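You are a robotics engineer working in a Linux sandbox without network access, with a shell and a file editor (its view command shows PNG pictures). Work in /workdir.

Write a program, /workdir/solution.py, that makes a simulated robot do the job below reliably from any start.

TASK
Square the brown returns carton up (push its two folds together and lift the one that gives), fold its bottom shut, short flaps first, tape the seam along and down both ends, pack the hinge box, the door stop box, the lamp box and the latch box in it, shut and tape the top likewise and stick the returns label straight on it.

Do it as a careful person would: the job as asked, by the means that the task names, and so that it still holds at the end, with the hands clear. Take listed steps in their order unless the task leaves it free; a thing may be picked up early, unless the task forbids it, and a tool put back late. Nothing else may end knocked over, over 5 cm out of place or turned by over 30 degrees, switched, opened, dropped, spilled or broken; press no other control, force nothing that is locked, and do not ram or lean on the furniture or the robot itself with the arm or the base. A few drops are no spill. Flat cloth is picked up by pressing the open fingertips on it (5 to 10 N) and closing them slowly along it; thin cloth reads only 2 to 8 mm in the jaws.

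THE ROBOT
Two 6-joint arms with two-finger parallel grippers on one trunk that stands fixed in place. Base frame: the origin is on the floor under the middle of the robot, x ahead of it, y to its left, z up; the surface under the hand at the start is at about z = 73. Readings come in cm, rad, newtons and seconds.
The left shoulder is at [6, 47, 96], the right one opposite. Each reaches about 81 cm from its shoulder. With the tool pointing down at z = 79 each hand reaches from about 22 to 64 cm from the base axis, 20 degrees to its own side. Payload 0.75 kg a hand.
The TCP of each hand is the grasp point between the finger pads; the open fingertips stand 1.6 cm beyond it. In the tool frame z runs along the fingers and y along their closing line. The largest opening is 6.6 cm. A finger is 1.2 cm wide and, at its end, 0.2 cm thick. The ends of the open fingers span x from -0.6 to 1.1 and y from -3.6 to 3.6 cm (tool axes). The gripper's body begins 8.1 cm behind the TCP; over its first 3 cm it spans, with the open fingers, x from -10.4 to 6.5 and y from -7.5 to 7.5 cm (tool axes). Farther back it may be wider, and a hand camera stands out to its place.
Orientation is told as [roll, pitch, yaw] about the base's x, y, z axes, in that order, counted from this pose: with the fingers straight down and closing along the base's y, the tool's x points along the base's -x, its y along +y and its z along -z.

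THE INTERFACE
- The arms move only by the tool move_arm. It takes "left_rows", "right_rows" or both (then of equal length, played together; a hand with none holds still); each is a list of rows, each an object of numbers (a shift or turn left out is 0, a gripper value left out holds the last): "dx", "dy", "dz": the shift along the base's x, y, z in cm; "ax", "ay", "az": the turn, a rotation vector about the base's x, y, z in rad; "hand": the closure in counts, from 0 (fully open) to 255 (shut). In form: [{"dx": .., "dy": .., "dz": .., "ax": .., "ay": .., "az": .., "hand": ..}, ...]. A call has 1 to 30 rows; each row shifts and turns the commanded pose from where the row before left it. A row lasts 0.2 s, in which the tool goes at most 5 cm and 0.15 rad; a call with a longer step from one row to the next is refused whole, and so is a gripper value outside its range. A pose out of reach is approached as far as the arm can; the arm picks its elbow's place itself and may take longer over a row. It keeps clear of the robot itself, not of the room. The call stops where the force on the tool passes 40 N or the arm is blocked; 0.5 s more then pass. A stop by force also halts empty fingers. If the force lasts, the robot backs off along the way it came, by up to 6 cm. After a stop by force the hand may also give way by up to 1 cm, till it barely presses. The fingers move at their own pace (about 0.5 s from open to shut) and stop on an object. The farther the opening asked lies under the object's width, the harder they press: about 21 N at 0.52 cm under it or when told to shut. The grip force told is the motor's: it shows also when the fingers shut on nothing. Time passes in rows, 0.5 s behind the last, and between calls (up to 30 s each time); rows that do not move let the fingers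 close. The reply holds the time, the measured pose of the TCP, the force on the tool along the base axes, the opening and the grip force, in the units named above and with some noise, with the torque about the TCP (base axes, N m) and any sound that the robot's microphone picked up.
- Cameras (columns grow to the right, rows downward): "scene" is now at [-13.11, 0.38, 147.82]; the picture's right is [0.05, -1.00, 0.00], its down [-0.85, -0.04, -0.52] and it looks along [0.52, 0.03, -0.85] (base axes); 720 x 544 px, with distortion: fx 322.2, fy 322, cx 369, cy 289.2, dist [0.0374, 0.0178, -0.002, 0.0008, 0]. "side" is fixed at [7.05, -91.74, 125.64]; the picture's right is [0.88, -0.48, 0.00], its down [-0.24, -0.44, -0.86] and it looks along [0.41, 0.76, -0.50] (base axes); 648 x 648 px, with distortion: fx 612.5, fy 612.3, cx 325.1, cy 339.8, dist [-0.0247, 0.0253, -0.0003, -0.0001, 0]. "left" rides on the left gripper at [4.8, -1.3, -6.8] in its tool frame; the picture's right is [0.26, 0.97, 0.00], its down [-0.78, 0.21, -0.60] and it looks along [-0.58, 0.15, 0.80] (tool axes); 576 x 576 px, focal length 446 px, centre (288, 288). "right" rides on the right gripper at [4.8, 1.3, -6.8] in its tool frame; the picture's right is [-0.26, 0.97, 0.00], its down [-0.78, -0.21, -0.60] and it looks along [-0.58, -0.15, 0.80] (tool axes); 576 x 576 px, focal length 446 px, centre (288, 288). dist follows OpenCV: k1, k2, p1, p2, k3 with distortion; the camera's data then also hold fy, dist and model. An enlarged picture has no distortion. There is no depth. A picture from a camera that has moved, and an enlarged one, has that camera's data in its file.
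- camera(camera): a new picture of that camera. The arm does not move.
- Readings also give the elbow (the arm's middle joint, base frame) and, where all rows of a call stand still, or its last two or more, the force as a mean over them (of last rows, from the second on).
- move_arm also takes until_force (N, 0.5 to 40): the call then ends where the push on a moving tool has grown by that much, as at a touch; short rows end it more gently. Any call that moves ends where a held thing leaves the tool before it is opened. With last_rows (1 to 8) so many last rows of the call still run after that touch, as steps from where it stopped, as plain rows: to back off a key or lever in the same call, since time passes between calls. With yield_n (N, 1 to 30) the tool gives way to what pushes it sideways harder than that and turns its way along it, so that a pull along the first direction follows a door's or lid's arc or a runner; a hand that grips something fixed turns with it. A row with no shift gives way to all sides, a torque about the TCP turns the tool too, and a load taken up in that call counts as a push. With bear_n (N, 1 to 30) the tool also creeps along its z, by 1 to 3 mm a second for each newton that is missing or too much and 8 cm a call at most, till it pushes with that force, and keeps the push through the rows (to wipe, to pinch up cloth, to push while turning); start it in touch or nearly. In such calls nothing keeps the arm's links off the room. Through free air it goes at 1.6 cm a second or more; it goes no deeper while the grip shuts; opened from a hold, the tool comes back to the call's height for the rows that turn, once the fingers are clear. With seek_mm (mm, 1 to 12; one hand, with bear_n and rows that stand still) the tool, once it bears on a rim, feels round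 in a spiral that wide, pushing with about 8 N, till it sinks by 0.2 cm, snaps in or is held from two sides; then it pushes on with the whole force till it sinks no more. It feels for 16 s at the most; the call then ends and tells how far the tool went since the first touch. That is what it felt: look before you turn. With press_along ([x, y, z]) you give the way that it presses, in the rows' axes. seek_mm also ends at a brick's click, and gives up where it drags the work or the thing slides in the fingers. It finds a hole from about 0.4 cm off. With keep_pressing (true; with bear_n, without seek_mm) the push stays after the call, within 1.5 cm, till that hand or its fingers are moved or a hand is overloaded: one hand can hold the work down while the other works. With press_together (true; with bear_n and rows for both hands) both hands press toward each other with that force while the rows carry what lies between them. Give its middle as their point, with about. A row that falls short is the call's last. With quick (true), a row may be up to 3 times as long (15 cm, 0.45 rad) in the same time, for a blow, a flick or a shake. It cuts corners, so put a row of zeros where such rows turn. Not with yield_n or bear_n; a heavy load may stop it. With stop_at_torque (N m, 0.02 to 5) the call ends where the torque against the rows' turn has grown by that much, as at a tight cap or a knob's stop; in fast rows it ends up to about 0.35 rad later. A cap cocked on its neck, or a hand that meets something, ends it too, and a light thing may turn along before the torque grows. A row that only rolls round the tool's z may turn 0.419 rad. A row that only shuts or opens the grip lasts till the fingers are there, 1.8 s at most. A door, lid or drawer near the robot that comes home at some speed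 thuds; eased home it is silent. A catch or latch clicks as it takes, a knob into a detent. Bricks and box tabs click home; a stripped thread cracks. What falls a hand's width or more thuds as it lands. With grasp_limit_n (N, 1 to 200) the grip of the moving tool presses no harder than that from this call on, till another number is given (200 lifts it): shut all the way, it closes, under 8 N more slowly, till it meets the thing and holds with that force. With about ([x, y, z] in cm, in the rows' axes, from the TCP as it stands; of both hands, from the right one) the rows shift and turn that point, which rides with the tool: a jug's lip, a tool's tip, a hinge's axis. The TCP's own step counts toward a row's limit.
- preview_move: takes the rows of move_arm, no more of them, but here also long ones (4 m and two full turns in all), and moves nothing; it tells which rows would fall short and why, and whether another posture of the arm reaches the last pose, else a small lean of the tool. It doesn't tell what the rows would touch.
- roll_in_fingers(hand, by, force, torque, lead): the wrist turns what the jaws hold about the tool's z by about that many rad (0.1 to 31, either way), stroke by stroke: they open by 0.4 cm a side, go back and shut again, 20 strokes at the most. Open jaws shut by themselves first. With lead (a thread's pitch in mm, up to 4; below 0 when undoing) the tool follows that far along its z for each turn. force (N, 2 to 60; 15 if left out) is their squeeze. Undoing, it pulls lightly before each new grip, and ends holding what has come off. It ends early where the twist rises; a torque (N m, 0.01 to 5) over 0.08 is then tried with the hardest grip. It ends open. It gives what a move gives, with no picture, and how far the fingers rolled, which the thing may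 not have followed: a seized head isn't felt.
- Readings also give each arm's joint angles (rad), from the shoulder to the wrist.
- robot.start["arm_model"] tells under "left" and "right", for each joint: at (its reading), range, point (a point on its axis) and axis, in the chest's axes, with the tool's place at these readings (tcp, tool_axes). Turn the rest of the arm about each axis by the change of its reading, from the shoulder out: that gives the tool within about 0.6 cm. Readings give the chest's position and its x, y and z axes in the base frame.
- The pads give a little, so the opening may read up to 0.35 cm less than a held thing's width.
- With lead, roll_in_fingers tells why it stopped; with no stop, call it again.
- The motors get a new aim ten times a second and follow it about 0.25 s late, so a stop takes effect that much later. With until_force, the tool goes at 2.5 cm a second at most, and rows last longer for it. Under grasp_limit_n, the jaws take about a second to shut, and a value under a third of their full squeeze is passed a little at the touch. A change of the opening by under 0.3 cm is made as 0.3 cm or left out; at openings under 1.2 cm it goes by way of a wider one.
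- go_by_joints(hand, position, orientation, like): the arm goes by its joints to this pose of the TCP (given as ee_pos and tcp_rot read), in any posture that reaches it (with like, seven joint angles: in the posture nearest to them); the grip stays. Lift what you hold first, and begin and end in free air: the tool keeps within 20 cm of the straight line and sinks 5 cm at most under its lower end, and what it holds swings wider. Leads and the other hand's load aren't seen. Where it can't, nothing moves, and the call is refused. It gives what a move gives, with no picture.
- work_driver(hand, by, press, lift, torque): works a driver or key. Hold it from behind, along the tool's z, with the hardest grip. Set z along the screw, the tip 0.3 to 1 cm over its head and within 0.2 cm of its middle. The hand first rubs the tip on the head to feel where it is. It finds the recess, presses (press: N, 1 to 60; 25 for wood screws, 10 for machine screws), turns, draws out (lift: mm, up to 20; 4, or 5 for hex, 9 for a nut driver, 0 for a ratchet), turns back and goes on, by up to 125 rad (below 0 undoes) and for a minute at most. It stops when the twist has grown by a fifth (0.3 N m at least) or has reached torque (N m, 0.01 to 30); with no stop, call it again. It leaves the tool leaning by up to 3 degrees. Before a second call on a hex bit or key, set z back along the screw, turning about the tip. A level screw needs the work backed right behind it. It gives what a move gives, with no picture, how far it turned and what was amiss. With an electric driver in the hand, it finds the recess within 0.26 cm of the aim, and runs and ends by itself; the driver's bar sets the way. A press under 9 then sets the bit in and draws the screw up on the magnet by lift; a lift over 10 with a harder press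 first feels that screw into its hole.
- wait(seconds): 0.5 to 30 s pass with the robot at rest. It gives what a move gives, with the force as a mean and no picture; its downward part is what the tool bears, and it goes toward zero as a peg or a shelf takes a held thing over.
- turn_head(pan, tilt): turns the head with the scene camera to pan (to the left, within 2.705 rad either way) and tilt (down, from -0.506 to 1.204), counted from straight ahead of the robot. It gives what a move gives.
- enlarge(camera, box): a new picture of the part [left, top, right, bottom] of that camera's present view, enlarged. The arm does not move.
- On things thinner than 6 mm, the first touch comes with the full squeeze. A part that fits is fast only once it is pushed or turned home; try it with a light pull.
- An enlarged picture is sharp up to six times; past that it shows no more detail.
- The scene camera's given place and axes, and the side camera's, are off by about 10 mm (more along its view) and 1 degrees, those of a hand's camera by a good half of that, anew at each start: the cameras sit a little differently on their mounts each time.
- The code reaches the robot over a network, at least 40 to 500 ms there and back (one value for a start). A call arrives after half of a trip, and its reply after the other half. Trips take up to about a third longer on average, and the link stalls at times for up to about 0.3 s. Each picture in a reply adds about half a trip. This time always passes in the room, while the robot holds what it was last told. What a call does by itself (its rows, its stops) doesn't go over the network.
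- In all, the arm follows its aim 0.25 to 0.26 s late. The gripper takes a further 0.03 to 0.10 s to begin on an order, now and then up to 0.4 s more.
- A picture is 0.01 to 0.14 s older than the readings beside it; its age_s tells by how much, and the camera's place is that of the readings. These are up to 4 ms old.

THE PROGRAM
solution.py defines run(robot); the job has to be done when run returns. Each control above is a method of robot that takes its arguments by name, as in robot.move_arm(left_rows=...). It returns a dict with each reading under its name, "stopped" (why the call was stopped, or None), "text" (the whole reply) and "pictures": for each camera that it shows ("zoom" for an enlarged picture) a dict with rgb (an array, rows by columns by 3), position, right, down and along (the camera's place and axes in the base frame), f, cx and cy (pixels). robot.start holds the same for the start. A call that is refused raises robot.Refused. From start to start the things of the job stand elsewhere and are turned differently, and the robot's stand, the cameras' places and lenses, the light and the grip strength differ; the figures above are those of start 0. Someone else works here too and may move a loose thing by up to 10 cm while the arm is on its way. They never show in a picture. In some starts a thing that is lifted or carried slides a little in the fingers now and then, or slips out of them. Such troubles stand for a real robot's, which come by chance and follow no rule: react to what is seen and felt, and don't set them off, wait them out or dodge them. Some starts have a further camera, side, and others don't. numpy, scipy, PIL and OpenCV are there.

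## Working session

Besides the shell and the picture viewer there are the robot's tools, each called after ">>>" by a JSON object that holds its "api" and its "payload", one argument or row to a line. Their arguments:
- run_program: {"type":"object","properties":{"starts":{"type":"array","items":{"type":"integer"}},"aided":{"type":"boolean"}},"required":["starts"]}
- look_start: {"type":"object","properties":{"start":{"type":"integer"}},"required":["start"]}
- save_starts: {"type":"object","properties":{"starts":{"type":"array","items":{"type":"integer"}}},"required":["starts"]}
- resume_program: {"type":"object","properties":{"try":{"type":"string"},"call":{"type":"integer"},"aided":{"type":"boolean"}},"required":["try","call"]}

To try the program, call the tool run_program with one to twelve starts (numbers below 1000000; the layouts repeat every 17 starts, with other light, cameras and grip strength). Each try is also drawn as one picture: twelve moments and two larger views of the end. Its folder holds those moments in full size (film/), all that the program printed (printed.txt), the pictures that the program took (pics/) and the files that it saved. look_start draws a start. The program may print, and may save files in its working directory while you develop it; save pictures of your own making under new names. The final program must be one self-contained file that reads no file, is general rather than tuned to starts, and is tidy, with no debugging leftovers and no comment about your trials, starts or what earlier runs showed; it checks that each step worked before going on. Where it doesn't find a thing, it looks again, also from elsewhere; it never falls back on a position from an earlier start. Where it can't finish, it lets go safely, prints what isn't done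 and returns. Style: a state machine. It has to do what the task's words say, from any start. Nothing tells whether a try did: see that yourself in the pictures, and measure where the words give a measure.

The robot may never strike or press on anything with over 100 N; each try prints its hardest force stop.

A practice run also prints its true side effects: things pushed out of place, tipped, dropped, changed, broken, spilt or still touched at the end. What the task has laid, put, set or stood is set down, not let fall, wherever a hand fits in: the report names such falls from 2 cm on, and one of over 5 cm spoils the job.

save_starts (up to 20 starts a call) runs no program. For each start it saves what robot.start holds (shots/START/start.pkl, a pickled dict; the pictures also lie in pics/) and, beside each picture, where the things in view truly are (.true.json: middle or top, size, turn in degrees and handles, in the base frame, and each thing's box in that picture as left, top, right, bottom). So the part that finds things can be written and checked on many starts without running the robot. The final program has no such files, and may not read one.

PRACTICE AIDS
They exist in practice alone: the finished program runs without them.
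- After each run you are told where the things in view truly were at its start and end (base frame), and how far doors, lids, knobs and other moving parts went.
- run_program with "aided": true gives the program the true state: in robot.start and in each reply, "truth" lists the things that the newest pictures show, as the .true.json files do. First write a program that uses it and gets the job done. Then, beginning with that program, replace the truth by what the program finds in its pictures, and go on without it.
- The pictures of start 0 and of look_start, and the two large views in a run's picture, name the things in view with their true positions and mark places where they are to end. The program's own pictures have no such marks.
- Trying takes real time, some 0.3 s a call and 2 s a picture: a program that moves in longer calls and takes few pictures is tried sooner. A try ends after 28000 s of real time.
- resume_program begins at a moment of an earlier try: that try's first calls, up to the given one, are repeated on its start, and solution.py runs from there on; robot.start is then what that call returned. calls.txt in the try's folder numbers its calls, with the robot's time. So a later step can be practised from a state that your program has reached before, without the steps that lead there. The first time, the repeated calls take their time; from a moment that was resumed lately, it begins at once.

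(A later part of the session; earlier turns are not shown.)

```bash
cd /workdir; cat src/c_things.py
```

```text
# ---------------------------------------------------------------- the things of the job

LONG, WIDE, FLAP, CARD = 24.0, 17.0, 8.5, 0.35
WALL = np.array([10.1, 10.1, 9.4, 9.4])
SPAN = np.array([LONG, LONG, WIDE, WIDE])
PANEL_HALVES = np.vstack([np.c_[SPAN + CARD, WALL, [CARD] * 4]] + [np.c_[SPAN - 0.6, [FLAP] * 4, [CARD] * 4]] * 2) / 2
NEAR, FAR, LEFT_END, RIGHT_END = range(4)
CORNERS = np.array([(-1, -1), (1, -1), (1, 1), (-1, 1)])


class Carton(NamedTuple):
    """The tube's middle and turn, its corner angle, and the flaps at the end being worked on and at the other end.

    Its axes are e (along the long walls, to the right), m (from the near wall to the far one) and u (toward the end
    being worked on). At roll 0 that end is up, at roll 90 it faces the robot. A flap is shut at 90.
    """
    x: float
    y: float
    yaw: float
    roll: float = 0.0
    corner: float = 90.0
    near: float = 0.0
    far: float = 0.0
    left: float = 0.0
    right: float = 0.0
    other_near: float = 0.0
    other_far: float = 0.0
    other_left: float = 0.0
    other_right: float = 0.0

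    @property
    def pose(self):
        return Pose(carton_panels(np.array(self))[0][:4].mean(0), turn(Z, self.yaw) @ turn(X, self.roll))

    @property
    def e(self):
        return heading(self.yaw)

    @property
    def m(self):
        return heading(self.yaw + 90)

    @property
    def lid(self):
        """The frame in the middle of the working end, level with the hinges of its long flaps."""
        return self.pose @ Pose(WALL[0] / 2 * Z, np.eye(3))

    def but(self, **changes):
        return self._replace(**changes)

    def toward(self, other, share):
        return Carton(*np.array(self) + share * (np.array(other) - self))

    def at_place_of(self, other):
        return self.but(x=other.x, y=other.y, yaw=other.yaw)

    def lies_at(self, other, distance, angle):
        return np.hypot(self.x - other.x, self.y - other.y) < distance and abs(self.yaw - other.yaw) < angle

    def turned_over(self):
        return Carton(self.x, self.y, self.yaw, wrap(self.roll + 180), 180 - self.corner, self.other_far,
                      self.other_near, self.other_left, self.other_right, self.far, self.near, self.left, self.right)

    def blocks(self):
        return [Block(Pose(p, R), half) for p, R, half in zip(*carton_panels(np.array(self)), PANEL_HALVES)]

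    def wall(self, side):
        return self.blocks()[side].pose

    def flap(self, side):
        return self.blocks()[4 + side].pose


def carton_panels(v):
    """Middles and axes (along, across, outward) of the 4 walls and 8 flaps, for one carton or many, on the bench."""
    c, s, zero = cos(v[..., 4]), sin(v[..., 4]), np.zeros_like(v[..., 4])
    d, side = np.stack([c, s, zero], -1), np.stack([-s, c, zero], -1)
    e, m, u = (np.broadcast_to(a, d.shape) for a in (X, Y, Z))
    along, out, up = np.stack([e, e, d, d], -2), np.stack([-m, m, side, -side], -2), np.stack([u] * 4, -2)
    wall = np.stack([-WIDE * d, WIDE * d, -LONG * e, LONG * e], -2) / 2 + CARD / 2 * out
    middles, frames = [wall], [np.stack([along, up, out], -1)]
    for end, angle in ((up, v[..., 5:9, None]), (-up, v[..., 9:13, None])):
        across = cos(angle) * end - sin(angle) * out
        middles.append(wall + WALL[:, None] / 2 * end + FLAP / 2 * across)
        frames.append(np.stack([along, across, cos(angle) * out + sin(angle) * end], -1))
    R = spin(2, np.radians(v[..., 2])) @ spin(0, np.radians(v[..., 3]))
    middles, frames = np.concatenate(middles, -2) @ np.swapaxes(R, -1, -2), R[..., None, :, :] @ np.concatenate(frames, -3)
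    lowest = (middles[..., 2] - (abs(frames[..., 2, :]) * PANEL_HALVES).sum(-1)).min(-1)
    return middles + np.stack([v[..., 0], v[..., 1], BENCH - lowest], -1)[..., None, :], frames


BOXES = {"hinge box": (6.4, 4.0, 3.0), "door stop box": (6.0, 4.0, 4.0), "lamp box": (5.0, 4.4, 5.8),
         "latch box": (6.6, 3.6, 3.4)}
TRAY, TRAY_FLOOR = (20.0, 15.0, 1.2), 0.4
FEEDER, LABEL, LABEL_AHEAD = (11.8, 12.0, 7.5), (11.4, 7.6), 2.6

# The tape gun's frame lies in the middle of its handle: x toward the head, y to the side of the roll.
GUN_HEIGHT = 2.9
ROLL, ROLL_RADIUS = np.array([13.3, 3.25, 0]), 5.3
ROLLER, ROLLER_RADIUS = np.array([23.35, -3.3, 0]), 1.2
GUN_BALLS = np.array([(-4.5, 0, 0, 1.9), (-1.5, 0, 0, 1.9), (*ROLL, 5.9), (19.5, -1, 0, 3), (22.8, -2.4, 1.4, 2),
                      (22.8, -2.4, -1.4, 2)])


def standing(foot, size):
    """The block of a thing that stands on the origin of its frame."""
    return Block(foot.shifted(size[2] / 2 * Z), np.array(size) / 2)


def gun_blocks(gun):
    parts = [block((0, 0, 0), (12, 2, 3.2)), block((20, -1.5, 0), (9, 5, 5.8))]
    parts += [block(ROLL, (10.6, 5.3, 5.4), az) for az in (0, 60, 120)]
    return [Block(gun @ part.pose, part.half) for part in parts]


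def feeder_blocks(label):
    """The feeder under a label, whose x points away from the edge that stands free."""
    return [Block(label @ Pose(np.array([LABEL_AHEAD, 0, -FEEDER[2] / 2]), np.eye(3)), np.array(FEEDER) / 2),
            Block(label, np.array([*LABEL, 0.2]) / 2)]


def gap_between(points, blocks):
    """The least distance, seen from above, from the points to upright blocks; below 0 inside one."""
    out = np.array([abs(b.pose.local(points)) - b.half for b in blocks])[..., :2]
    return (norm(np.maximum(out, 0)) + np.minimum(out.max(-1), 0)).min()


def outline(blocks):
    """Points along the edges of the blocks."""
    rim = np.concatenate([np.linspace(a, b, 6, endpoint=False) for a, b in zip(CORNERS, np.roll(CORNERS, -1, 0))])
    return np.concatenate([b.pose.at(np.c_[rim * b.half[:2], np.zeros(len(rim))]) for b in blocks])
```

```bash
cd /workdir; cat src/e_job.py
```

```text
# ---------------------------------------------------------------- the job

PARK = {LEFT: Pose(np.array([27, 50, 101.0]), tool(0, 10)), RIGHT: Pose(np.array([27, -54, 101.0]), tool(0, 10))}
FLAT = dict(roll=90, corner=2)
PINCH_X = 45.0


class Work:
    """What all steps share: the arms, the eyes, and what is known of the things."""

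    def __init__(self, robot):
        self.arms = Arms(robot)
        self.eyes = Eyes(self.arms)
        self.carton = self.home = self.gun = self.gun_home = self.held = self.tray = self.label = None
        self.boxes, self.packed = {}, []
        self.upright = False

    def others(self, *without):
        """The blocks of everything on the bench but the carton."""
        blocks = [standing(foot, BOXES[name]) for name, foot in self.boxes.items() if name not in without]
        blocks += [standing(self.tray, TRAY)] + feeder_blocks(self.label)[:1 if "label" in without else 2]
        return blocks + ([] if self.gun is None or "gun" in without else gun_blocks(self.gun))

    def travel(self, hand, poses, *without, gently=False):
        self.arms.travel(hand, poses, self.others(*without) + self.carton.blocks(), gently)

    def park(self, *hands):
        for hand in hands or HANDS:
            if norm(self.arms.pose(hand).p - PARK[hand].p) > 3:
                self.travel(hand, PARK[hand])

    def look(self, **doubts):
        self.carton = self.eyes.carton(self.carton, **doubts)
        return self.carton

    def unmoved(self):
        """Makes sure that nobody has moved the carton while the arms were on their way."""
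        before = self.carton
        if not self.look(place=5, yaw=10).lies_at(before, 1.0, 5):
            raise Trouble("the carton has been moved")

    def best(self, what, options, room, cost=lambda option: 0, enough=2.0):
        """The option that leaves the most room, up to enough, for the least cost."""
        worth, choice, gap = -np.inf, None, -np.inf
        for option in sorted(options, key=cost):
            if enough - cost(option) <= worth:
                break
            left = room(option)
            if min(left, enough) - cost(option) > worth:
                worth, choice, gap = min(left, enough) - cost(option), option, left
        if gap < -0.8:
            raise Trouble(f"there is no room to {what}")
        return choice


class Opening(Work):
    """From the flat carton to a square tube that stands with its bottom flaps up."""

    def fold_poses(self, carton):
        """The left fingertips as a stop at the left fold, and the right ones beside the right fold."""
        middle = level(carton.pose.p, BENCH) - 2 * carton.m
        return (tip(middle - 21.4 * carton.e, tool(carton.yaw + 10, 28, 90)),
                tip(middle + 22.1 * carton.e + 0.2 * Z, tool(carton.yaw + 180, 9, 180)))

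    def opening_room(self, carton):
        stop, pusher = self.fold_poses(carton)
        others = self.others()
        return min(self.arms.room(LEFT, [stop.shifted(2 * carton.e), stop], others, 0),
                   self.arms.room(RIGHT, [pusher], others), gap_between(outline(carton.blocks()), others))

    def drag_poses(self, carton):
        """Fingertips on the flat carton: the left ones near its left corner, the right ones beyond its middle."""
        middle = level(carton.pose.p, BENCH + 1.0)
        return {LEFT: tip(middle - 16 * carton.e - 9 * carton.m, tool(carton.yaw + 25, 12)),
                RIGHT: tip(middle + 3 * carton.e, tool(carton.yaw + 120, 4))}

    def drag_flat(self):
        """Draws the flat carton to where both hands get at its folds; it takes two hands to turn it."""
        arms, now = self.arms, self.look(place=5, yaw=10)
        places = [now.but(x=x, y=y, yaw=yaw) for x in np.arange(PINCH_X, 35, -2) for y in np.arange(-36, -2, 1.5)
                  for yaw in (-90, -83)]
        goal = self.best("open the carton", places, self.opening_room,
                         lambda c: 0.07 * (PINCH_X - c.x) + 0.04 * abs(c.yaw + 90) + 0.02 * abs(c.y - now.y), 1.8)
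        if self.opening_room(now) > min(self.opening_room(goal), 1.6) - 0.6 and abs(now.yaw + 88) < 8 \
                and now.x < PINCH_X + 1:
            return self.open_up
        start, end = self.drag_poses(now), self.drag_poses(goal)
        both = abs(goal.yaw - now.yaw) > 3 and arms.room(LEFT, [start[LEFT], end[LEFT]], self.others(), 0) > 0.5
        if not both:
            goal = goal.but(yaw=now.yaw)
            start, end = {RIGHT: start[RIGHT]}, self.drag_poses(goal)
        for hand in start:
            arms.grip(hand, 0)
            self.travel(hand, [start[hand].shifted(5 * Z), start[hand], end[hand]])
        self.unmoved()
        arms.reach(**{hand: pose.shifted(0.8 * Z) for hand, pose in start.items()})
        height = {hand: arms.press(hand, pose, -5 * Z).p[2] for hand, pose in start.items()}
        arms.glide(**{h: Push(Pose(level(end[h].p, height[h]), end[h].R), -5 * Z + 1.5 * unit(end[h].p - start[h].p))
                      for h in start}, step=1, twist=0.04)
        arms.glide(**{hand: arms.pose(hand).shifted(6 * Z) for hand in start})
        self.carton = goal
        self.park()
        return self.drag_flat

    def open_up(self):
        """Pushes the two folds together and lifts the right one, which gives."""
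        arms, carton = self.arms, self.carton
        stop, pusher = self.fold_poses(carton)
        e = carton.e
        arms.grip(LEFT, 0)
        arms.grip(RIGHT, JAW)
        self.travel(LEFT, [stop.shifted(9 * Z), stop, stop.shifted(2 * e)])
        self.travel(RIGHT, [pusher.shifted(9 * Z), pusher, pusher.shifted(-13 * e + 16 * Z)])
        self.unmoved()
        arms.reach(left=stop.shifted(0.8 * Z), right=pusher.shifted(0.8 * Z))
        stop = arms.press(LEFT, stop, -4 * Z)
        pusher = arms.press(RIGHT, pusher, -4 * Z).shifted(0.3 * Z)
        arms.glide(right=pusher.shifted(0.5 * Z))
        arms.reach(right=pusher, tolerance=0.1)
        arms.glide(left=Push(stop, -5 * Z + 4 * e), right=pusher.shifted(-2 * e), step=0.5)
        pusher = arms.press(RIGHT, pusher.shifted(-2 * e), -12 * e, within=4)
        swing = [pusher.shifted(WIDE * ((cos(a) - 1) * e + sin(a) * Z)) for a in range(80)]
        arms.glide(right=[Push(swing[a], -12 * e) for a in (3, 6, 10, 14)], step=0.3)
        arms.glide(right=[Push(swing[a], -12 * e * max(0, 1 - (a - 14) / 24)) for a in range(20, 75, 6)], step=1)
        arms.glide(right=[swing[a].shifted((74 - a) / 22 * e) for a in range(66, 10, -8)], step=1.5)
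        arms.glide(left=stop.shifted(-0.5 * e + 10 * Z), right=swing[18].shifted(3 * e + 9 * Z))
        self.carton = carton.but(corner=15)
        self.park()
        if self.look(place=2, yaw=5, corner=12).corner < 10:
            raise Trouble("the carton has not opened")
        return self.push_out

    def raised_edge(self, carton):
        """The point on the free edge of the far flap that lies abreast of the carton's middle."""
        flap = carton.flap(FAR)
        return flap.at((flap.local(carton.pose.p)[0], FLAP / 2, 0))

    def push_out(self):
        """Pushes the half-open carton away from the platform, so that the hand fits in between."""
        now = self.carton
        goal = now.but(x=PINCH_X, yaw=-90)
        if now.x > PINCH_X - 0.8:
            return self.stand_up
        start, end = (tip(self.raised_edge(c) + 1.5 * c.e - 1.1 * c.m - 1.5 * Z, tool(c.yaw + 90, 0))
                      for c in (now, goal))
        start = start.shifted(-1.2 * now.m)
        self.arms.grip(RIGHT, JAW)
        self.travel(RIGHT, [start.shifted(6 * Z), start, end])
        self.arms.reach(right=[start, end], step=1, twist=0.04)
        self.arms.glide(right=[end.shifted(-X), end.shifted(-X + 7 * Z)])
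        self.carton = goal
        self.park(RIGHT)
        self.look(place=3, yaw=8, corner=5)
        return self.push_out

    def far_pinch(self, carton, along, tilt):
        """The right hand holding the far flap of the standing carton from above."""
        return Pose(carton.flap(FAR).at((along, 2.9, 0)), tool(carton.yaw + 90, tilt, -90))

    def stand_up(self):
        """Pinches the far flap, lifts the carton by it and stands it on its top flaps."""
        arms, carton = self.arms, self.carton
        edge, m = self.raised_edge(carton), carton.m
        R = tool(carton.yaw + 90, 40, -90)
        under = [tip(edge + ahead * m + up * Z, R, -np.sign(R[2, 1])) for ahead, up in
                 ((-1.2, 6), (-1.2, -1.1), (1.8, -3.3), (2.5, 1.6))]
        hanging = Pose(level(carton.pose.p, 103) - 1.3 * m, tool(carton.yaw + 90, 5, -90))
        rise = [under[-1].toward(hanging, f) for f in np.linspace(0.2, 1, 5)]
        rise = [Pose(level(p.p, under[-1].p[2] + (103 - under[-1].p[2]) * sin(75 * f) / sin(75)), p.R)
                for p, f in zip(rise, np.linspace(0.2, 1, 5))]
        stood = self.home.but(corner=26, far=-12)
        down = self.far_pinch(stood, carton.wall(FAR).local(edge)[0], -10)
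        arms.grip(RIGHT, JAW)
        self.travel(RIGHT, under + rise + [down])
        self.unmoved()
        arms.glide(right=under[1:3], step=1.5)
        arms.glide(right=under[3], step=1)
        if not 0.05 < arms.grip(RIGHT, 0) < 1.5:
            raise Trouble("the far flap is not in the fingers")
        arms.glide(right=rise, step=1.5, twist=0.06)
        arms.glide(right=[down.shifted(3.5 * Z), down], step=1, twist=0.05)
        self.carton = stood
        if abs(self.look(place=3, yaw=10, corner=12, roll=12).roll) > 30:
            raise Trouble("the carton does not stand")
        return self.square_up

    def wall_push(self, carton, gap=0.0):
        """The shut left fingers on the left wall."""
        wall = carton.wall(LEFT_END)
        point = wall.at((-3, 2.8, 0.5 + gap))
        return Push(tip(point, tool(carton.yaw + (carton.corner - 100) / 2, 60, 90)), -3 * wall.R[:, 2] * (gap <= 0))

    def take_far_flap(self):
        arms, carton = self.arms, self.carton
        pinch = self.far_pinch(carton, 0, 3)
        arms.grip(RIGHT, 4)
        self.travel(RIGHT, [pinch.shifted(5 * Z), pinch, self.far_pinch(self.home, 0, 3)])
        self.unmoved()
        arms.reach(right=pinch)
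        if arms.grip(RIGHT, 0) < 0.05:
            raise Trouble("the far flap is not in the fingers")
        return self.square_up

    def square_up(self):
        """Draws the carton to its place by the far flap, and pushes its left wall past square till it stays square."""
        arms = self.arms
        along = self.carton.wall(FAR).local(arms.pose(RIGHT).p)[0]
        self.carton = self.carton.but(roll=0, far=-5).at_place_of(self.home)
        arms.glide(right=self.far_pinch(self.carton, along, -2), step=1, twist=0.05)
        furthest = 85 + (37 if self.carton.corner < 70 else 130 - self.carton.corner)
        for _ in range(4):
            now = self.carton.but(roll=0)
            if now.corner > 87.5:
                break
            way = [now.at_place_of(self.home).but(corner=a) for a in np.linspace(now.corner, furthest, 9)]
            arms.grip(LEFT, 0)
            self.travel(LEFT, [self.wall_push(now, 7).pose] + [self.wall_push(c).pose for c in way])
            arms.glide(left=self.wall_push(now, 1).pose)
            arms.glide([self.wall_push(c) for c in way], [self.far_pinch(c, along, -2) for c in way], step=1.2)
            self.carton = way[0].but(corner=min(furthest - 43, 90))
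            arms.glide([self.wall_push(self.carton, gap).pose for gap in (1, 7)],
                       self.far_pinch(self.carton, along, -2), step=1.2)
            arms.wait(2.5)
            furthest += min(91 - self.look(place=2, yaw=6, corner=10).corner, 15)
        arms.grip(RIGHT, 3)
        arms.rise(RIGHT, 6)
        self.park()
        if abs(self.look(place=2, yaw=5, corner=6, flaps=8).corner - 90) > 6:
            raise Trouble("the carton is not square")
        return self.pack if self.upright and len(self.packed) < len(BOXES) else self.fold_short_flaps


class Shutting(Work):
    """Folds the flaps at the upper end; the left hand ends up holding them down."""

    def edge_press(self, angle):
        """The right fingers' lower edges on the free edge of the right flap."""
        edge = self.carton.but(right=angle).flap(RIGHT_END).at((0, FLAP / 2, 0))
        return placing((1.43, 0, -0.79), edge, tool(self.carton.yaw + 180, 50))

    def left_finger(self, s, t, z):
        """The open left hand, lying along the carton, with its near fingertip at a point of the lid."""
        return tip(self.carton.lid.at((s, t, z)), tool(self.carton.yaw, 60), -1)

    def cage(self, angle, t=-10.2, force=0.0, inward=0.0):
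        """One left finger on the left flap, and the other one outside the near wall."""
        carton = self.carton.but(left=angle)
        flap = carton.flap(LEFT_END)
        s, _, z = carton.lid.local(flap.at((0, 0.4, 0.6)))
        pose = self.left_finger(s, t, z)
        return Push(pose, -force * flap.R[:, 2] + inward * carton.m, pose.at((0, 2, 1.6)))

    def fold_short_flaps(self):
        """The right hand folds the right flap, whose card then keeps the carton square while the left one is folded."""
        arms, carton = self.arms, self.look(place=5, yaw=10, corner=5, flaps=25)
        if not carton.lies_at(self.home, 2.5, 7) or carton.corner < 84:
            return self.take_far_flap
        start, first = self.edge_press(carton.right), self.cage(carton.left - 5).pose
        for hand in HANDS:
            arms.grip(hand, JAW)
        self.travel(LEFT, [first.back(6), first, self.cage(100).pose])
        self.travel(RIGHT, [start.shifted(4 * Z), start, self.edge_press(95)])
        self.unmoved()
        arms.reach(left=first.back(1), right=start.shifted(0.8 * Z))
        lower = arms.press(RIGHT, start, -9 * Z).p - start.p
        arms.glide(right=[Push(self.edge_press(a).shifted(lower), -9 * Z) for a in np.linspace(carton.right, 95, 10)],
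                   step=1)
        arms.settle(RIGHT, free=Z)
        arms.track(LEFT, [self.cage(a, force=3 + a / 20) for a in np.linspace(carton.left, 100, 5)[1:]], tries=1)
        self.carton = carton.but(left=95, right=50)
        arms.glide(right=[self.edge_press(a).shifted(1.5 * Z) for a in (80, 60, 40)] + [self.edge_press(20).shifted(6 * Z)])
        return self.crease_right_flap

    def crease_right_flap(self):
        """Pinches the right flap toward its wall, so that it springs back no further than level."""
        arms = self.arms
        carton = self.look(place=2, yaw=6, corner=3, flaps=15)
        if carton.left < 80 or carton.right < 35:
            raise Trouble("the short flaps have not folded")
        above, low, astride = (tip(carton.lid.at((s, 0, z)), tool(carton.yaw + 180, 5, 90))
                               for s, z in ((10.5, 9), (10.5, -2.85), (11.5, -2.85)))
        self.travel(RIGHT, [above, low])
        arms.reach(right=above.shifted(-3 * Z))
        arms.glide(right=[Push(low, -4 * Z), Push(astride, -2 * Z)], step=1.5)
        for opening in (1.7, 0.9, JAW):
            arms.grip(RIGHT, opening)
        arms.glide(right=astride.shifted(15 * Z), step=4)
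        self.carton = carton.but(right=88)
        return self.fold_far_flap

    def right_finger(self, t, z, lean=0):
        """The open right hand, pointing down, with its near fingertip at a point of the lid."""
        R = turn(self.carton.e, lean) @ tool(self.carton.yaw + 180, 18)
        return tip(self.carton.lid.at((-3.5, t, z)), R, 1)

    def fold_far_flap(self):
        """The right hand pushes the far flap shut while the left one keeps the carton from sliding."""
        arms, carton = self.arms, self.carton
        behind = max(carton.lid.local(carton.flap(FAR).at((0, FLAP / 2, 0)))[1], 8.7) + 1.6
        self.travel(RIGHT, [self.right_finger(behind, 12), self.right_finger(behind, 5.5), self.right_finger(2.4, 0.2)])
        carton = self.look(place=2, yaw=5, corner=3, flaps=12)
        if carton.right < 82:
            return self.crease_right_flap
        m = carton.m
        arms.reach(right=[self.right_finger(behind, 11), self.right_finger(behind, 5.5)])
        arms.glide(left=self.cage(100, -8.9, 8, 4), step=1)
        way = ((8.5, 5.5, 4, 0), (5, 5, 6, 2), (2.6, 3.6, 5, 4), (2.2, 1.5, 3, 6))
        arms.glide([self.cage(100, -8.9, 8, inward) for _, _, inward, _ in way],
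                   [Push(self.right_finger(t, z), -inward * m - down * Z) for t, z, inward, down in way], step=1)
        arms.glide(self.cage(100, -8.9, 8), Push(self.right_finger(2.4, 0.2, -10), -12 * Z), step=1)
        arms.glide(left=[self.cage(100, -10.2, 3), self.cage(60).pose, self.left_finger(-7.5, -10.4, 6)])
        self.carton = carton.but(far=88, left=88)
        if self.look(place=2, yaw=6, corner=3, flaps=15).far < 75:
            raise Trouble("the far flap has not folded")
        return self.fold_near_flap

    def fold_near_flap(self):
        """The left hand pushes the near flap shut, and ends with a finger on each long flap."""
        arms, m = self.arms, self.carton.m
        way = ((-8, 5.5, 4, 0), (-6.5, 5.2, 5, 1), (-5, 4.6, 5, 2), (-3.8, 3.6, 4, 4), (-3.3, 2.2, 2, 6))
        arms.reach(left=self.left_finger(-6.5, -10, 5.8))
        arms.track(LEFT, [Push(self.left_finger(-6.5, t, z), inward * m - down * Z) for t, z, inward, down in way])
        arms.bias[LEFT] *= 0.5
        arms.glide(left=Push(self.left_finger(-6.5, -3.3, 0.6), -15 * Z), step=1)
        arms.rise(RIGHT, 10)
        self.carton = self.carton.but(near=88, far=88)
        self.park(RIGHT)
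        carton = self.look(place=2, yaw=6, corner=3, flaps=15)
        if min(carton.near, carton.far) < 82:
            raise Trouble("the long flaps are not shut")
        return self.fetch_gun


GUN_GRASP = Pose(np.array([4.8, 0, -0.4]), tool(0, 35, 180))
GUN_HELD = Pose(np.array([4.5, 0, 0.8]), tool(0, 50.5, 180))
GUN_LAID = Pose(np.array([4.6, 0, 0.3]), tool(0, 42, 180))
TAPE_END, TAPE_DROP = LONG / 2 + CARD + ROLLER_RADIUS, 5.8
TAPE_TOP = CARD / 2 + ROLLER_RADIUS


class Taping(Work):
    """Tapes the seam with the gun in the right hand, from the right end to the left one."""

    def fetch_gun(self):
        arms = self.arms
        self.gun = self.eyes.gun(self.gun)
        grasp = self.gun @ GUN_GRASP
        arms.grip(RIGHT, JAW)
        self.travel(RIGHT, [grasp.back(9), grasp, grasp.shifted(24 * Z)])
        if norm(self.eyes.gun(self.gun).p - self.gun.p) > 1:
            raise Trouble("the tape gun has been moved")
        arms.reach(right=grasp.back(3))
        arms.reach(right=grasp)
        if not 1.2 < arms.grip(RIGHT, 0) < 2.6:
            raise Trouble("the tape gun's handle is not in the fingers")
        self.hold_gun(GUN_HELD.inverse())
        arms.glide(right=Push(grasp.shifted(10 * Z), 4 * Z), step=0.6)
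        arms.glide(right=Push(grasp.shifted(24 * Z), 4 * Z), step=1.5)
        return self.tape_right_end

    def hold_gun(self, held):
        self.gun, self.held = None, held
        self.arms.load[RIGHT] = np.c_[held.at(GUN_BALLS[:, :3]), GUN_BALLS[:, 3]]

    def check_gun(self):
        """Sees how the gun sits in the fingers."""
        if self.arms.opening(RIGHT) < 1.0:
            raise Trouble("the tape gun has slipped out")
        hand = self.arms.pose(RIGHT)
        self.hold_gun(hand.inverse() @ self.eyes.held_gun(hand @ self.held))

    def roller(self, s, z, lean, along=0.0, down=0.0):
        """The roller over a point of the seam, pushing; lean is the gun's slope, 90 with its head straight down."""
        lid = self.carton.lid
        head = -cos(lean) * lid.R[:, 0] - sin(lean) * Z
        gun = placing(ROLLER, lid.at((s, 0, z)), np.stack([head, np.cross(-lid.R[:, 1], head), -lid.R[:, 1]], 1))
        return Push(gun @ self.held.inverse(), along * lid.R[:, 0] - down * Z, gun.at(ROLLER))

    def press_roller(self, s, z, lean, along=0.0, down=0.0):
        """Presses the roller on; gives how far from the given point it meets the carton."""
        push = self.roller(s, z, lean, along, down)
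        return (self.arms.press(RIGHT, *push).p - push.pose.p) @ self.carton.lid.R

    def tape_right_end(self):
        """Starts the tape low on the right wall and draws it up, round the edge and along the first part of the seam."""
        arms = self.arms
        self.travel(RIGHT, [self.roller(s, z, 70).pose for s, z in ((TAPE_END + 4, -2), (TAPE_END, -TAPE_DROP), (3, 2))],
                    gently=True)
        self.look(place=1, yaw=3)
        for gap in (2.5, 1):
            self.check_gun()
            arms.reach(right=self.roller(TAPE_END + gap, -TAPE_DROP, 70).pose)
        arms.heard()
        end = TAPE_END + self.press_roller(TAPE_END, -TAPE_DROP, 70, -3)[0]
        arms.glide(right=self.roller(end, 0, 70, -3), step=0.6)
        arms.glide(right=[self.roller(end - ROLLER_RADIUS * (1 - cos(a)), TAPE_TOP * sin(a), 70, -3 * cos(a), 4 * sin(a))
                          for a in (30, 60, 90)], step=0.3)
        top = TAPE_TOP + self.press_roller(11.5, TAPE_TOP, 72, -1, 5)[2]
        arms.glide(right=self.roller(3, top, 76, -1, 5), step=0.8)
        if "rip" not in arms.heard():
            raise Trouble("the tape has not caught")
        return self.tape_left_end

    def steady(self, other, along=(-6, -8, -4)):
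        """Moves the left fingertips onto the far flap, clear of the other arm, and presses the carton down."""
        arms, carton = self.arms, self.carton
        spots = [tip(carton.lid.at((s, 5.8, 0.3)), tool(carton.yaw - skew, tilt, roll))
                 for s in along for skew in (50, 35, 65) for tilt in (55, 65, 45) for roll in (-90, 0, 90)]
        blocks = self.others()
        spot = self.best("steady the carton", spots, lambda p: min(
            arms.room(LEFT, [p.shifted(4 * Z), p], blocks, 0, other), arms.room(LEFT, [p.shifted(Z)], carton.blocks(), 0) + 1))
        arms.rise(LEFT, 5)
        arms.grip(LEFT, 0)
        self.travel(LEFT, [spot.shifted(4 * Z), spot])
        arms.reach(left=spot.shifted(Z))
        arms.press(LEFT, spot, -16 * Z)

    def tape_left_end(self):
        """Draws the tape along the rest of the seam, round the left edge and down the left wall."""
        arms = self.arms
        away = [self.roller(s, z, lean).pose for s, z, lean in
                ((-TAPE_END - 2, -TAPE_DROP, 148), (-TAPE_END - 2, 3, 140), (-8, 10, 110), (4, 12, 85))]
        self.steady(arms.swept(RIGHT, [self.roller(-11, TAPE_TOP, 100).pose, self.roller(-12, TAPE_TOP, 150).pose] + away))
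        self.check_gun()
        top = TAPE_TOP + self.press_roller(3, TAPE_TOP, 76, 0, 5)[2]
        arms.glide(right=[self.roller(s, top, lean, -1, 5) for s, lean in ((-5, 90), (-11.8, 100))], step=0.8)
        arms.glide(right=[self.roller(-12, top + 1, 105).pose, self.roller(-12.5, top + 1.2, 150).pose], twist=0.07)
        self.check_gun()
        arms.reach(right=[self.roller(-TAPE_END - 1, z, 150).pose for z in (top, -0.8)], step=1)
        end = -TAPE_END + self.press_roller(-TAPE_END, -0.8, 150, 3)[0]
        arms.glide(right=self.roller(end, -TAPE_DROP, 150, 3), step=0.6)
        arms.glide(right=away, step=1.5)
        arms.rise(LEFT, 6)
        self.park(LEFT)
        return self.return_gun

    def return_gun(self):
        arms = self.arms
        laid = self.gun_home @ GUN_LAID
        self.travel(RIGHT, [laid.shifted(14 * Z), laid], gently=True)
        self.check_gun()
        off = level(self.gun_home.at(ROLL) - (laid @ self.held).at(ROLL))
        laid = laid.shifted(off)
        arms.reach(right=Push(laid.shifted(4 * Z), 4 * Z), step=1.5)
        arms.glide(right=laid, step=0.5)
        arms.grip(RIGHT, JAW)
        self.gun, arms.load[RIGHT] = self.gun_home, np.zeros((0, 4))
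        arms.glide(right=[laid.back(3), laid.back(9).shifted(5 * Z)])
        self.park(RIGHT)
        self.gun = self.eyes.gun(self.gun)
        self.look(place=3, yaw=8)
        return self.stick_label if self.upright else self.lay_on_side
```

```bash
cd /workdir; cat src/g_main.py src/z_dev.py dev/cfg.py dev/mx.py dev/off.py dev/t2.py lg.sh last.sh
```

```text
class Job(Opening, Shutting, Taping):
    """The state machine: each state does one step, checks it and names the next state."""

    def survey(self):
        for hand in HANDS:
            self.arms.travel(hand, PARK[hand], [block((45, 0, 80), (40, 160, 14))])
        self.carton = self.eyes.find_flat_carton()
        self.gun = self.gun_home = self.eyes.gun()
        self.tray, self.label = self.eyes.tray(), self.eyes.label()
        self.boxes = {name: self.eyes.box(name) for name in BOXES}
        self.home = Carton(38.5, max(-22, self.gun.at(ROLL)[1] + 20.5), -57)
        return self.drag_flat

    def lay_on_side(self):
        return None


# ================================================================ dev only
import pickle, builtins, traceback, warnings, os, time
warnings.filterwarnings('ignore')
np.set_printoptions(precision=1,suppress=True,linewidth=220)
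_log=open('log.txt','w')
def print(*a,**k):
    _log.write(' '.join(map(str,a))+'\n'); _log.flush()
class Spy:
    "counts calls, keeps the newest truth, stores pictures' truth"
    def __init__(s,robot):
        s.robot=robot; s.Refused=robot.Refused; s.start=robot.start; s.T={}; s.last={}; s.n=0; s.t=robot.start.get('t',0); s.note(robot.start); s.state=''; s.reply=robot.start
    def note(s,r):
        s.t=r.get('t',s.t)
        if 'left_ee_pos' in r: s.reply=r
        if r.get('truth') and r.get('pictures'):
            s.last={t['name'].replace('brown returns carton','C'):t for t in r['truth']}; s.T.update(s.last)
    def __getattr__(s,name):
        if name.startswith('__'): raise AttributeError(name)
        def f(**k):
            s.n+=1; r=getattr(s.robot,name)(**k); s.note(r)
            if name in('camera','enlarge'):
                with open('shots.pkl','ab') as o: pickle.dump(dict(n=s.n,state=s.state,call=name,args=k,truth=r.get('truth'),reply={a:b for a,b in s.reply.items() if a.startswith(('left_','right_'))}),o)
                return r
            ex=[l for l in r['text'].split('\n') if l and not l.startswith(('t:','left_','right_','chest','head ','head:','left joints','right joints','stops so far','hardest press'))]
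            if ex: print(f'   ! {s.n} {s.t}',str(ex)[:200])
            if TRACE and s.state in TRACE and name!='wait':
                a=s.job.arms; a.reply=r
                for h in HANDS:
                    if h+'_rows' in k or k.get('hand')==h: st(a,h)
            return r
        return f
TRACE=(); STOP=None; RESUME=None; HOOK={}
def st(a,h,tag=''):
    print(f'  {tag} n={a.robot.n} t={a.robot.t} {h[0]} p{a.pose(h).p} err{a.error(h)} P{a.goal[h].force} F{a.force(h)} w{a.opening(h)}')
def _proj(c,P):
    P=np.asarray(P,float)-c['position']; return np.array([c['f']*(P@c['right'])/(P@c['along'])+c['cx'],c['f']*(P@c['down'])/(P@c['along'])+c['cy']])
def snap(robot,P,rad=20,cam='side'):
    if not hasattr(Spy,'cams'): Spy.cams={}
    if cam not in Spy.cams:
        try: Spy.cams[cam]=robot.start.get('pictures',{}).get(cam) or robot.camera(camera=cam)['pictures'][cam]
        except robot.Refused: Spy.cams[cam]=None
    if Spy.cams[cam] is None: return snap(robot,P,rad,'scene')
    c=Spy.cams[cam]; uv=_proj(c,P); s=c['f']*rad/np.linalg.norm(np.array(P)-c['position']); H,W=c['rgb'].shape[:2]
    return robot.enlarge(camera=cam,box=[int(max(0,uv[0]-1.32*s)),int(max(0,uv[1]-s)),int(min(W,uv[0]+1.32*s)),int(min(H,uv[1]+s))])
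def cs_(c): return f'({c.x:.1f},{c.y:.1f}) yaw {c.yaw:.0f} roll {c.roll:.0f} th {c.corner:.1f} N{c.near:.0f} F{c.far:.0f} L{c.left:.0f} R{c.right:.0f} | '+' '.join(f'{x:.0f}' for x in c[9:])
def true_carton(T,guess):
    "the model fitted to the true parts; gives the carton and its height above resting"
    best=None; W=('front','back','left','right')
    for flip,spun in itertools.product((0,1),(0,1)):
        w=list(W)
        if flip: w[:2]=w[1::-1]
        if spun: w=[w[1],w[0],w[3],w[2]]
        ends=('top','bottom') if flip else('bottom','top')
        names=['C' if x=='front' else f'C {x} wall' for x in w]+[f'C {x} {e} flap' for e in ends for x in w]
        v=np.array(guess,float)
        for k,f in(('C left wall',0),('C right wall',0),('C back wall',1)):
            if k in T: v[4]=180-T[k]['now'] if f!=flip else T[k]['now']
        for i,k in enumerate(names[4:]):
            if k in T: v[5+i]=T[k]['now']
        idx=[i for i,k in enumerate(names) if k in T]
        if len(idx)<3: return guess,0
        P=np.array([T[names[i]]['centre'] for i in idx])
        def f(x): return np.r_[(carton_panels(np.r_[x[:4],v[4:]])[0][idx]+x[4]*Z-P).ravel(),1e-3*(x[2:4]-v[2:4])]
        r=least_squares(f,np.r_[v[:4],0]); cost=r.cost+1e-3*(abs(wrap(r.x[2]-guess.yaw))+abs(wrap(r.x[3]-guess.roll)))
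        if best is None or cost<best[0]: best=cost,Carton(*r.x[:2],wrap(r.x[2]),wrap(r.x[3]),*v[4:]),r.x[4]
    return best[1:]
def true_gun(t,G0):
    c,h=np.array(t['centre']),np.array(t['handles'][0])
    def f(x):
        G=exp(x)@G0; u=G[:,0]
        return np.r_[(G@[9.35,1.8,0]-(c-h))/.06,(np.degrees(np.arccos(np.clip(G[2,2],-1,1)))-t['tilt'])/.4,(u[1]*cos(t['yaw'])-u[0]*sin(t['yaw']))/.01,x/.15]
    return Pose(h,exp(least_squares(f,np.zeros(3)).x)@G0)
class TrueEyes:
    def __init__(s,arms): s.arms=arms
    @property
    def robot(s): return s.arms.robot
    def see(s,P,rad,name):
        snap(s.robot,P,rad,'scene')
        if name not in s.robot.last: s.robot.camera(camera='scene')
        if name not in s.robot.T: raise Trouble(name+' is not in view')
        return s.robot.T[name]
    def carton(s,guess,**doubts):
        snap(s.robot,guess.pose.p,24,'scene'); c,up=true_carton(s.robot.last,guess); print(f'    carton n={s.robot.n}',cs_(c),f'up {up:.1f}'); return c
    def find_flat_carton(s): return s.carton(Carton(42,-22,-90,**FLAT))
    def gun(s,near=None):
        t=s.see((43,-55,76) if near is None else near.at((9,0,0)),20,'blue tape gun'); return Pose(level(t['handles'][0],BENCH+GUN_HEIGHT),turn(Z,t['yaw']))
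    def held_gun(s,guess): return true_gun(s.see(guess.at((12,0,0)),17,'blue tape gun'),guess.R)
    def tray(s):
        t=s.see((37,17,74),20,'spares tray'); return Pose(level(t['centre'],BENCH),turn(Z,t['yaw']))
    def label(s,near=None):
        t=s.see((54,12,80) if near is None else near.p,16,'returns label'); return Pose(np.array(t['centre']),turn(Z,t['yaw']+90))
    def box(s,name,near=None):
        t=s.see((37,17,76) if near is None else near.p,16 if near is None else 10,name); return Pose(level(t['centre'],t['foot_top_z'][0]),turn(Z,t['yaw']))
if 'Eyes' not in globals(): Eyes=TrueEyes
def run(robot):
    robot=Spy(robot)
    if RESUME:
        name,robot.n,robot.T,data=pickle.loads(RESUME); job=Job.__new__(Job); job.__dict__=_thaw(data); job.arms.robot=robot; robot.reply=job.arms.reply
    else: name='survey'; job=Job(robot)
    robot.job=job; state=getattr(job,name); counts={}
    try:
        while state:
            name=robot.state=state.__name__; counts[name]=counts.get(name,0)+1
            job.arms.robot=None; job.arms.reply={k:v for k,v in job.arms.reply.items() if k not in('pictures','truth','arm_model')}
            with open('states.pkl','ab') as o: pickle.dump((name,robot.n,pickle.dumps((name,robot.n,robot.T,_freeze(job.__dict__)))),o)
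            job.arms.robot=robot
            print(f'== {name} n={robot.n} t={robot.t}')
            if STOP and STOP(name,job) or counts[name]>LOOPS: break
            if name in HOOK: HOOK[name](job)
            state=job.step(state) if RECOVER else state()
    except Exception:
        print('FAILED',''.join(traceback.format_exc().splitlines(True)[-7:])); snap(robot,(40,-15,85),34)
        for h in HANDS: st(job.arms,h)
LOOPS=5; RECOVER=False
import io
class _P(pickle.Pickler):
    def persistent_id(s,o):
        return o.__name__ if isinstance(o,type) and globals().get(o.__name__) is o and o.__module__==Pose.__module__ else None
class _U(pickle.Unpickler):
    def persistent_load(s,n): return globals()[n]
def _freeze(o):
    b=io.BytesIO(); _P(b).dump(o); return b.getvalue()
def _thaw(b): return _U(io.BytesIO(b)).load()
TRACE=('fold_short_flaps','crease_right_flap','fold_far_flap','fold_near_flap','tape_right_end','tape_left_end','fetch_gun','return_gun')
def _s(j): snap(j.arms.robot,j.carton.lid.p,20)
HOOK={k:_s for k in('crease_right_flap','fold_far_flap','fold_near_flap','fetch_gun','tape_left_end','return_gun','lay_on_side')}
# mx.py [RUN STATE [NTH]] : solution.py = src/* + dev/cfg.py; with RUN, prepared for resuming at that state. EYES=1 uses the real eyes
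import sys,glob,pickle,os
fs=[f for f in sorted(glob.glob('/workdir/src/*.py')) if os.environ.get('EYES') or '/d_' not in f]
s=''.join(open(f).read() for f in fs)+open('/workdir/dev/cfg.py').read()
if len(sys.argv)>2:
    d=[d for d in sorted(glob.glob('/workdir/runs/*')) if os.path.basename(d).startswith(sys.argv[1])][0]; L=[]
    with open(d+'/states.pkl','rb') as f:
        while True:
            try: L.append(pickle.load(f))
            except EOFError: break
    name,n,b=[x for x in L if x[0]==sys.argv[2]][int(sys.argv[3]) if len(sys.argv)>3 else 0]
    s+=f'\nRESUME={b!r}\n'; print('resume',os.path.basename(d),'call',n)
open('/workdir/solution.py','w').write(s); compile(s,'s','exec')
# offline: load the program's modules with a stub robot
import glob,pickle,os,sys,tempfile
os.chdir(tempfile.mkdtemp())
exec(''.join(open(f).read() for f in sorted(glob.glob('/workdir/src/*.py')) if os.environ.get('EYES') or '/d_' not in f))
print=builtins.print
def shots(s):
    import json
    T={}
    for f in glob.glob(f'/workdir/shots/{s}/pics/*.true.json'):
        for t in json.load(open(f))['things']: T[t['name'].replace('brown returns carton','C')]=t
    return T
class Stub:
    class Refused(Exception): pass
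    def __init__(s,n=0): s.start=pickle.load(open(f'/workdir/shots/{n}/start.pkl','rb'))
def pk(path):
    L=[]
    with open(path,'rb') as f:
        while True:
            try: L.append(pickle.load(f))
            except EOFError: return L
def rundir(r): return [d for d in sorted(glob.glob('/workdir/runs/*')) if os.path.basename(d).startswith(r)][0]
def thaw(r,state,nth=0):
    name,n,T,data=pickle.loads([x for x in pk(rundir(r)+'/states.pkl') if x[0]==state][nth][2])
    j=Job.__new__(Job); j.__dict__=_thaw(data); return j,T
exec(open('/workdir/dev/off.py').read())
GUN={0:(32,-64,11),1:(33,-62,5),2:(34,-56,9),3:(37,-70,8),4:(36,-70,4),5:(40,-63,3),6:(41,-54,3),7:(42,-65,1),8:(34.3,-46.9,20),9:(36,-57,11),10:(38,-60,11),11:(34,-69,6),12:(37,-67,5),13:(36,-56.9,9),14:(34.5,-60.5,11),15:(41,-69,5),16:(45,-49,7)}
def layout(s):
    T=shots(s); j=Job(Stub(s)); g=GUN[s]
    j.gun=j.gun_home=Pose(np.array([g[0],g[1],75.9]),turn(Z,g[2])); f=lambda t,z:Pose(level(t['centre'],z),turn(Z,t['yaw']))
    j.tray=f(T['spares tray'],73); j.boxes={n:f(T[n],73.4) for n in BOXES}; j.label=f(T['returns label'],80.5).turned(Z,90,np.array(T['returns label']['centre']))
    j.carton=true_carton(T,Carton(42,-22,-90,**FLAT))[0]; j.home=Carton(38.5,max(-22,j.gun.at(ROLL)[1]+20.5),-57); return j
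if __name__=='__main__':
  for s in range(17):
    j=layout(s); now=j.carton; t=time.time()
    places=[now.but(x=x,y=y,yaw=yaw) for x in np.arange(PINCH_X,35,-2) for y in np.arange(-34,-12,1.5) for yaw in(-90,-82)]
    g=max(places,key=lambda c:min(j.opening_room(c),2.2)-0.04*(PINCH_X-c.x)-0.03*abs(c.yaw+90)-0.02*abs(c.y-now.y))
    print(s,cs_(now)[:40],'%.1f'%j.opening_room(now),'->',cs_(g)[:24],'%.1f'%j.opening_room(g),'%.1fs'%(time.time()-t))
#!/bin/bash
# lg.sh [RUN] : logs of all tries of the newest run (env G= grep pattern, N= last lines, W= width)
R=${1:-$(ls runs | tail -1 | cut -c1-3)}; date +%d.%H:%M
for d in runs/${R}_*; do echo "## $d"; grep -a "${G:-.}" $d/log.txt | tail -n ${N:-200} | cut -c1-${W:-170}; done
#!/bin/bash
# last.sh [cols] [width]: print log of the newest run and montage its pictures
D=${D:-$(ls -d runs/* | tail -1)}; echo $D; date
[ -z "$Q" ] && cut -c1-${W:-200} $(find $D -name log.txt)
python3 -c "import cv2,numpy;cv2.imwrite(\"v/a.png\",numpy.zeros((8,8,3),numpy.uint8))"
F=$(ls $D/pics/*.png | grep "${G:-zoom}"); [ -n "$F" ] && python3 mont.py v/a.png ${1:-4} ${2:-480} $F
```

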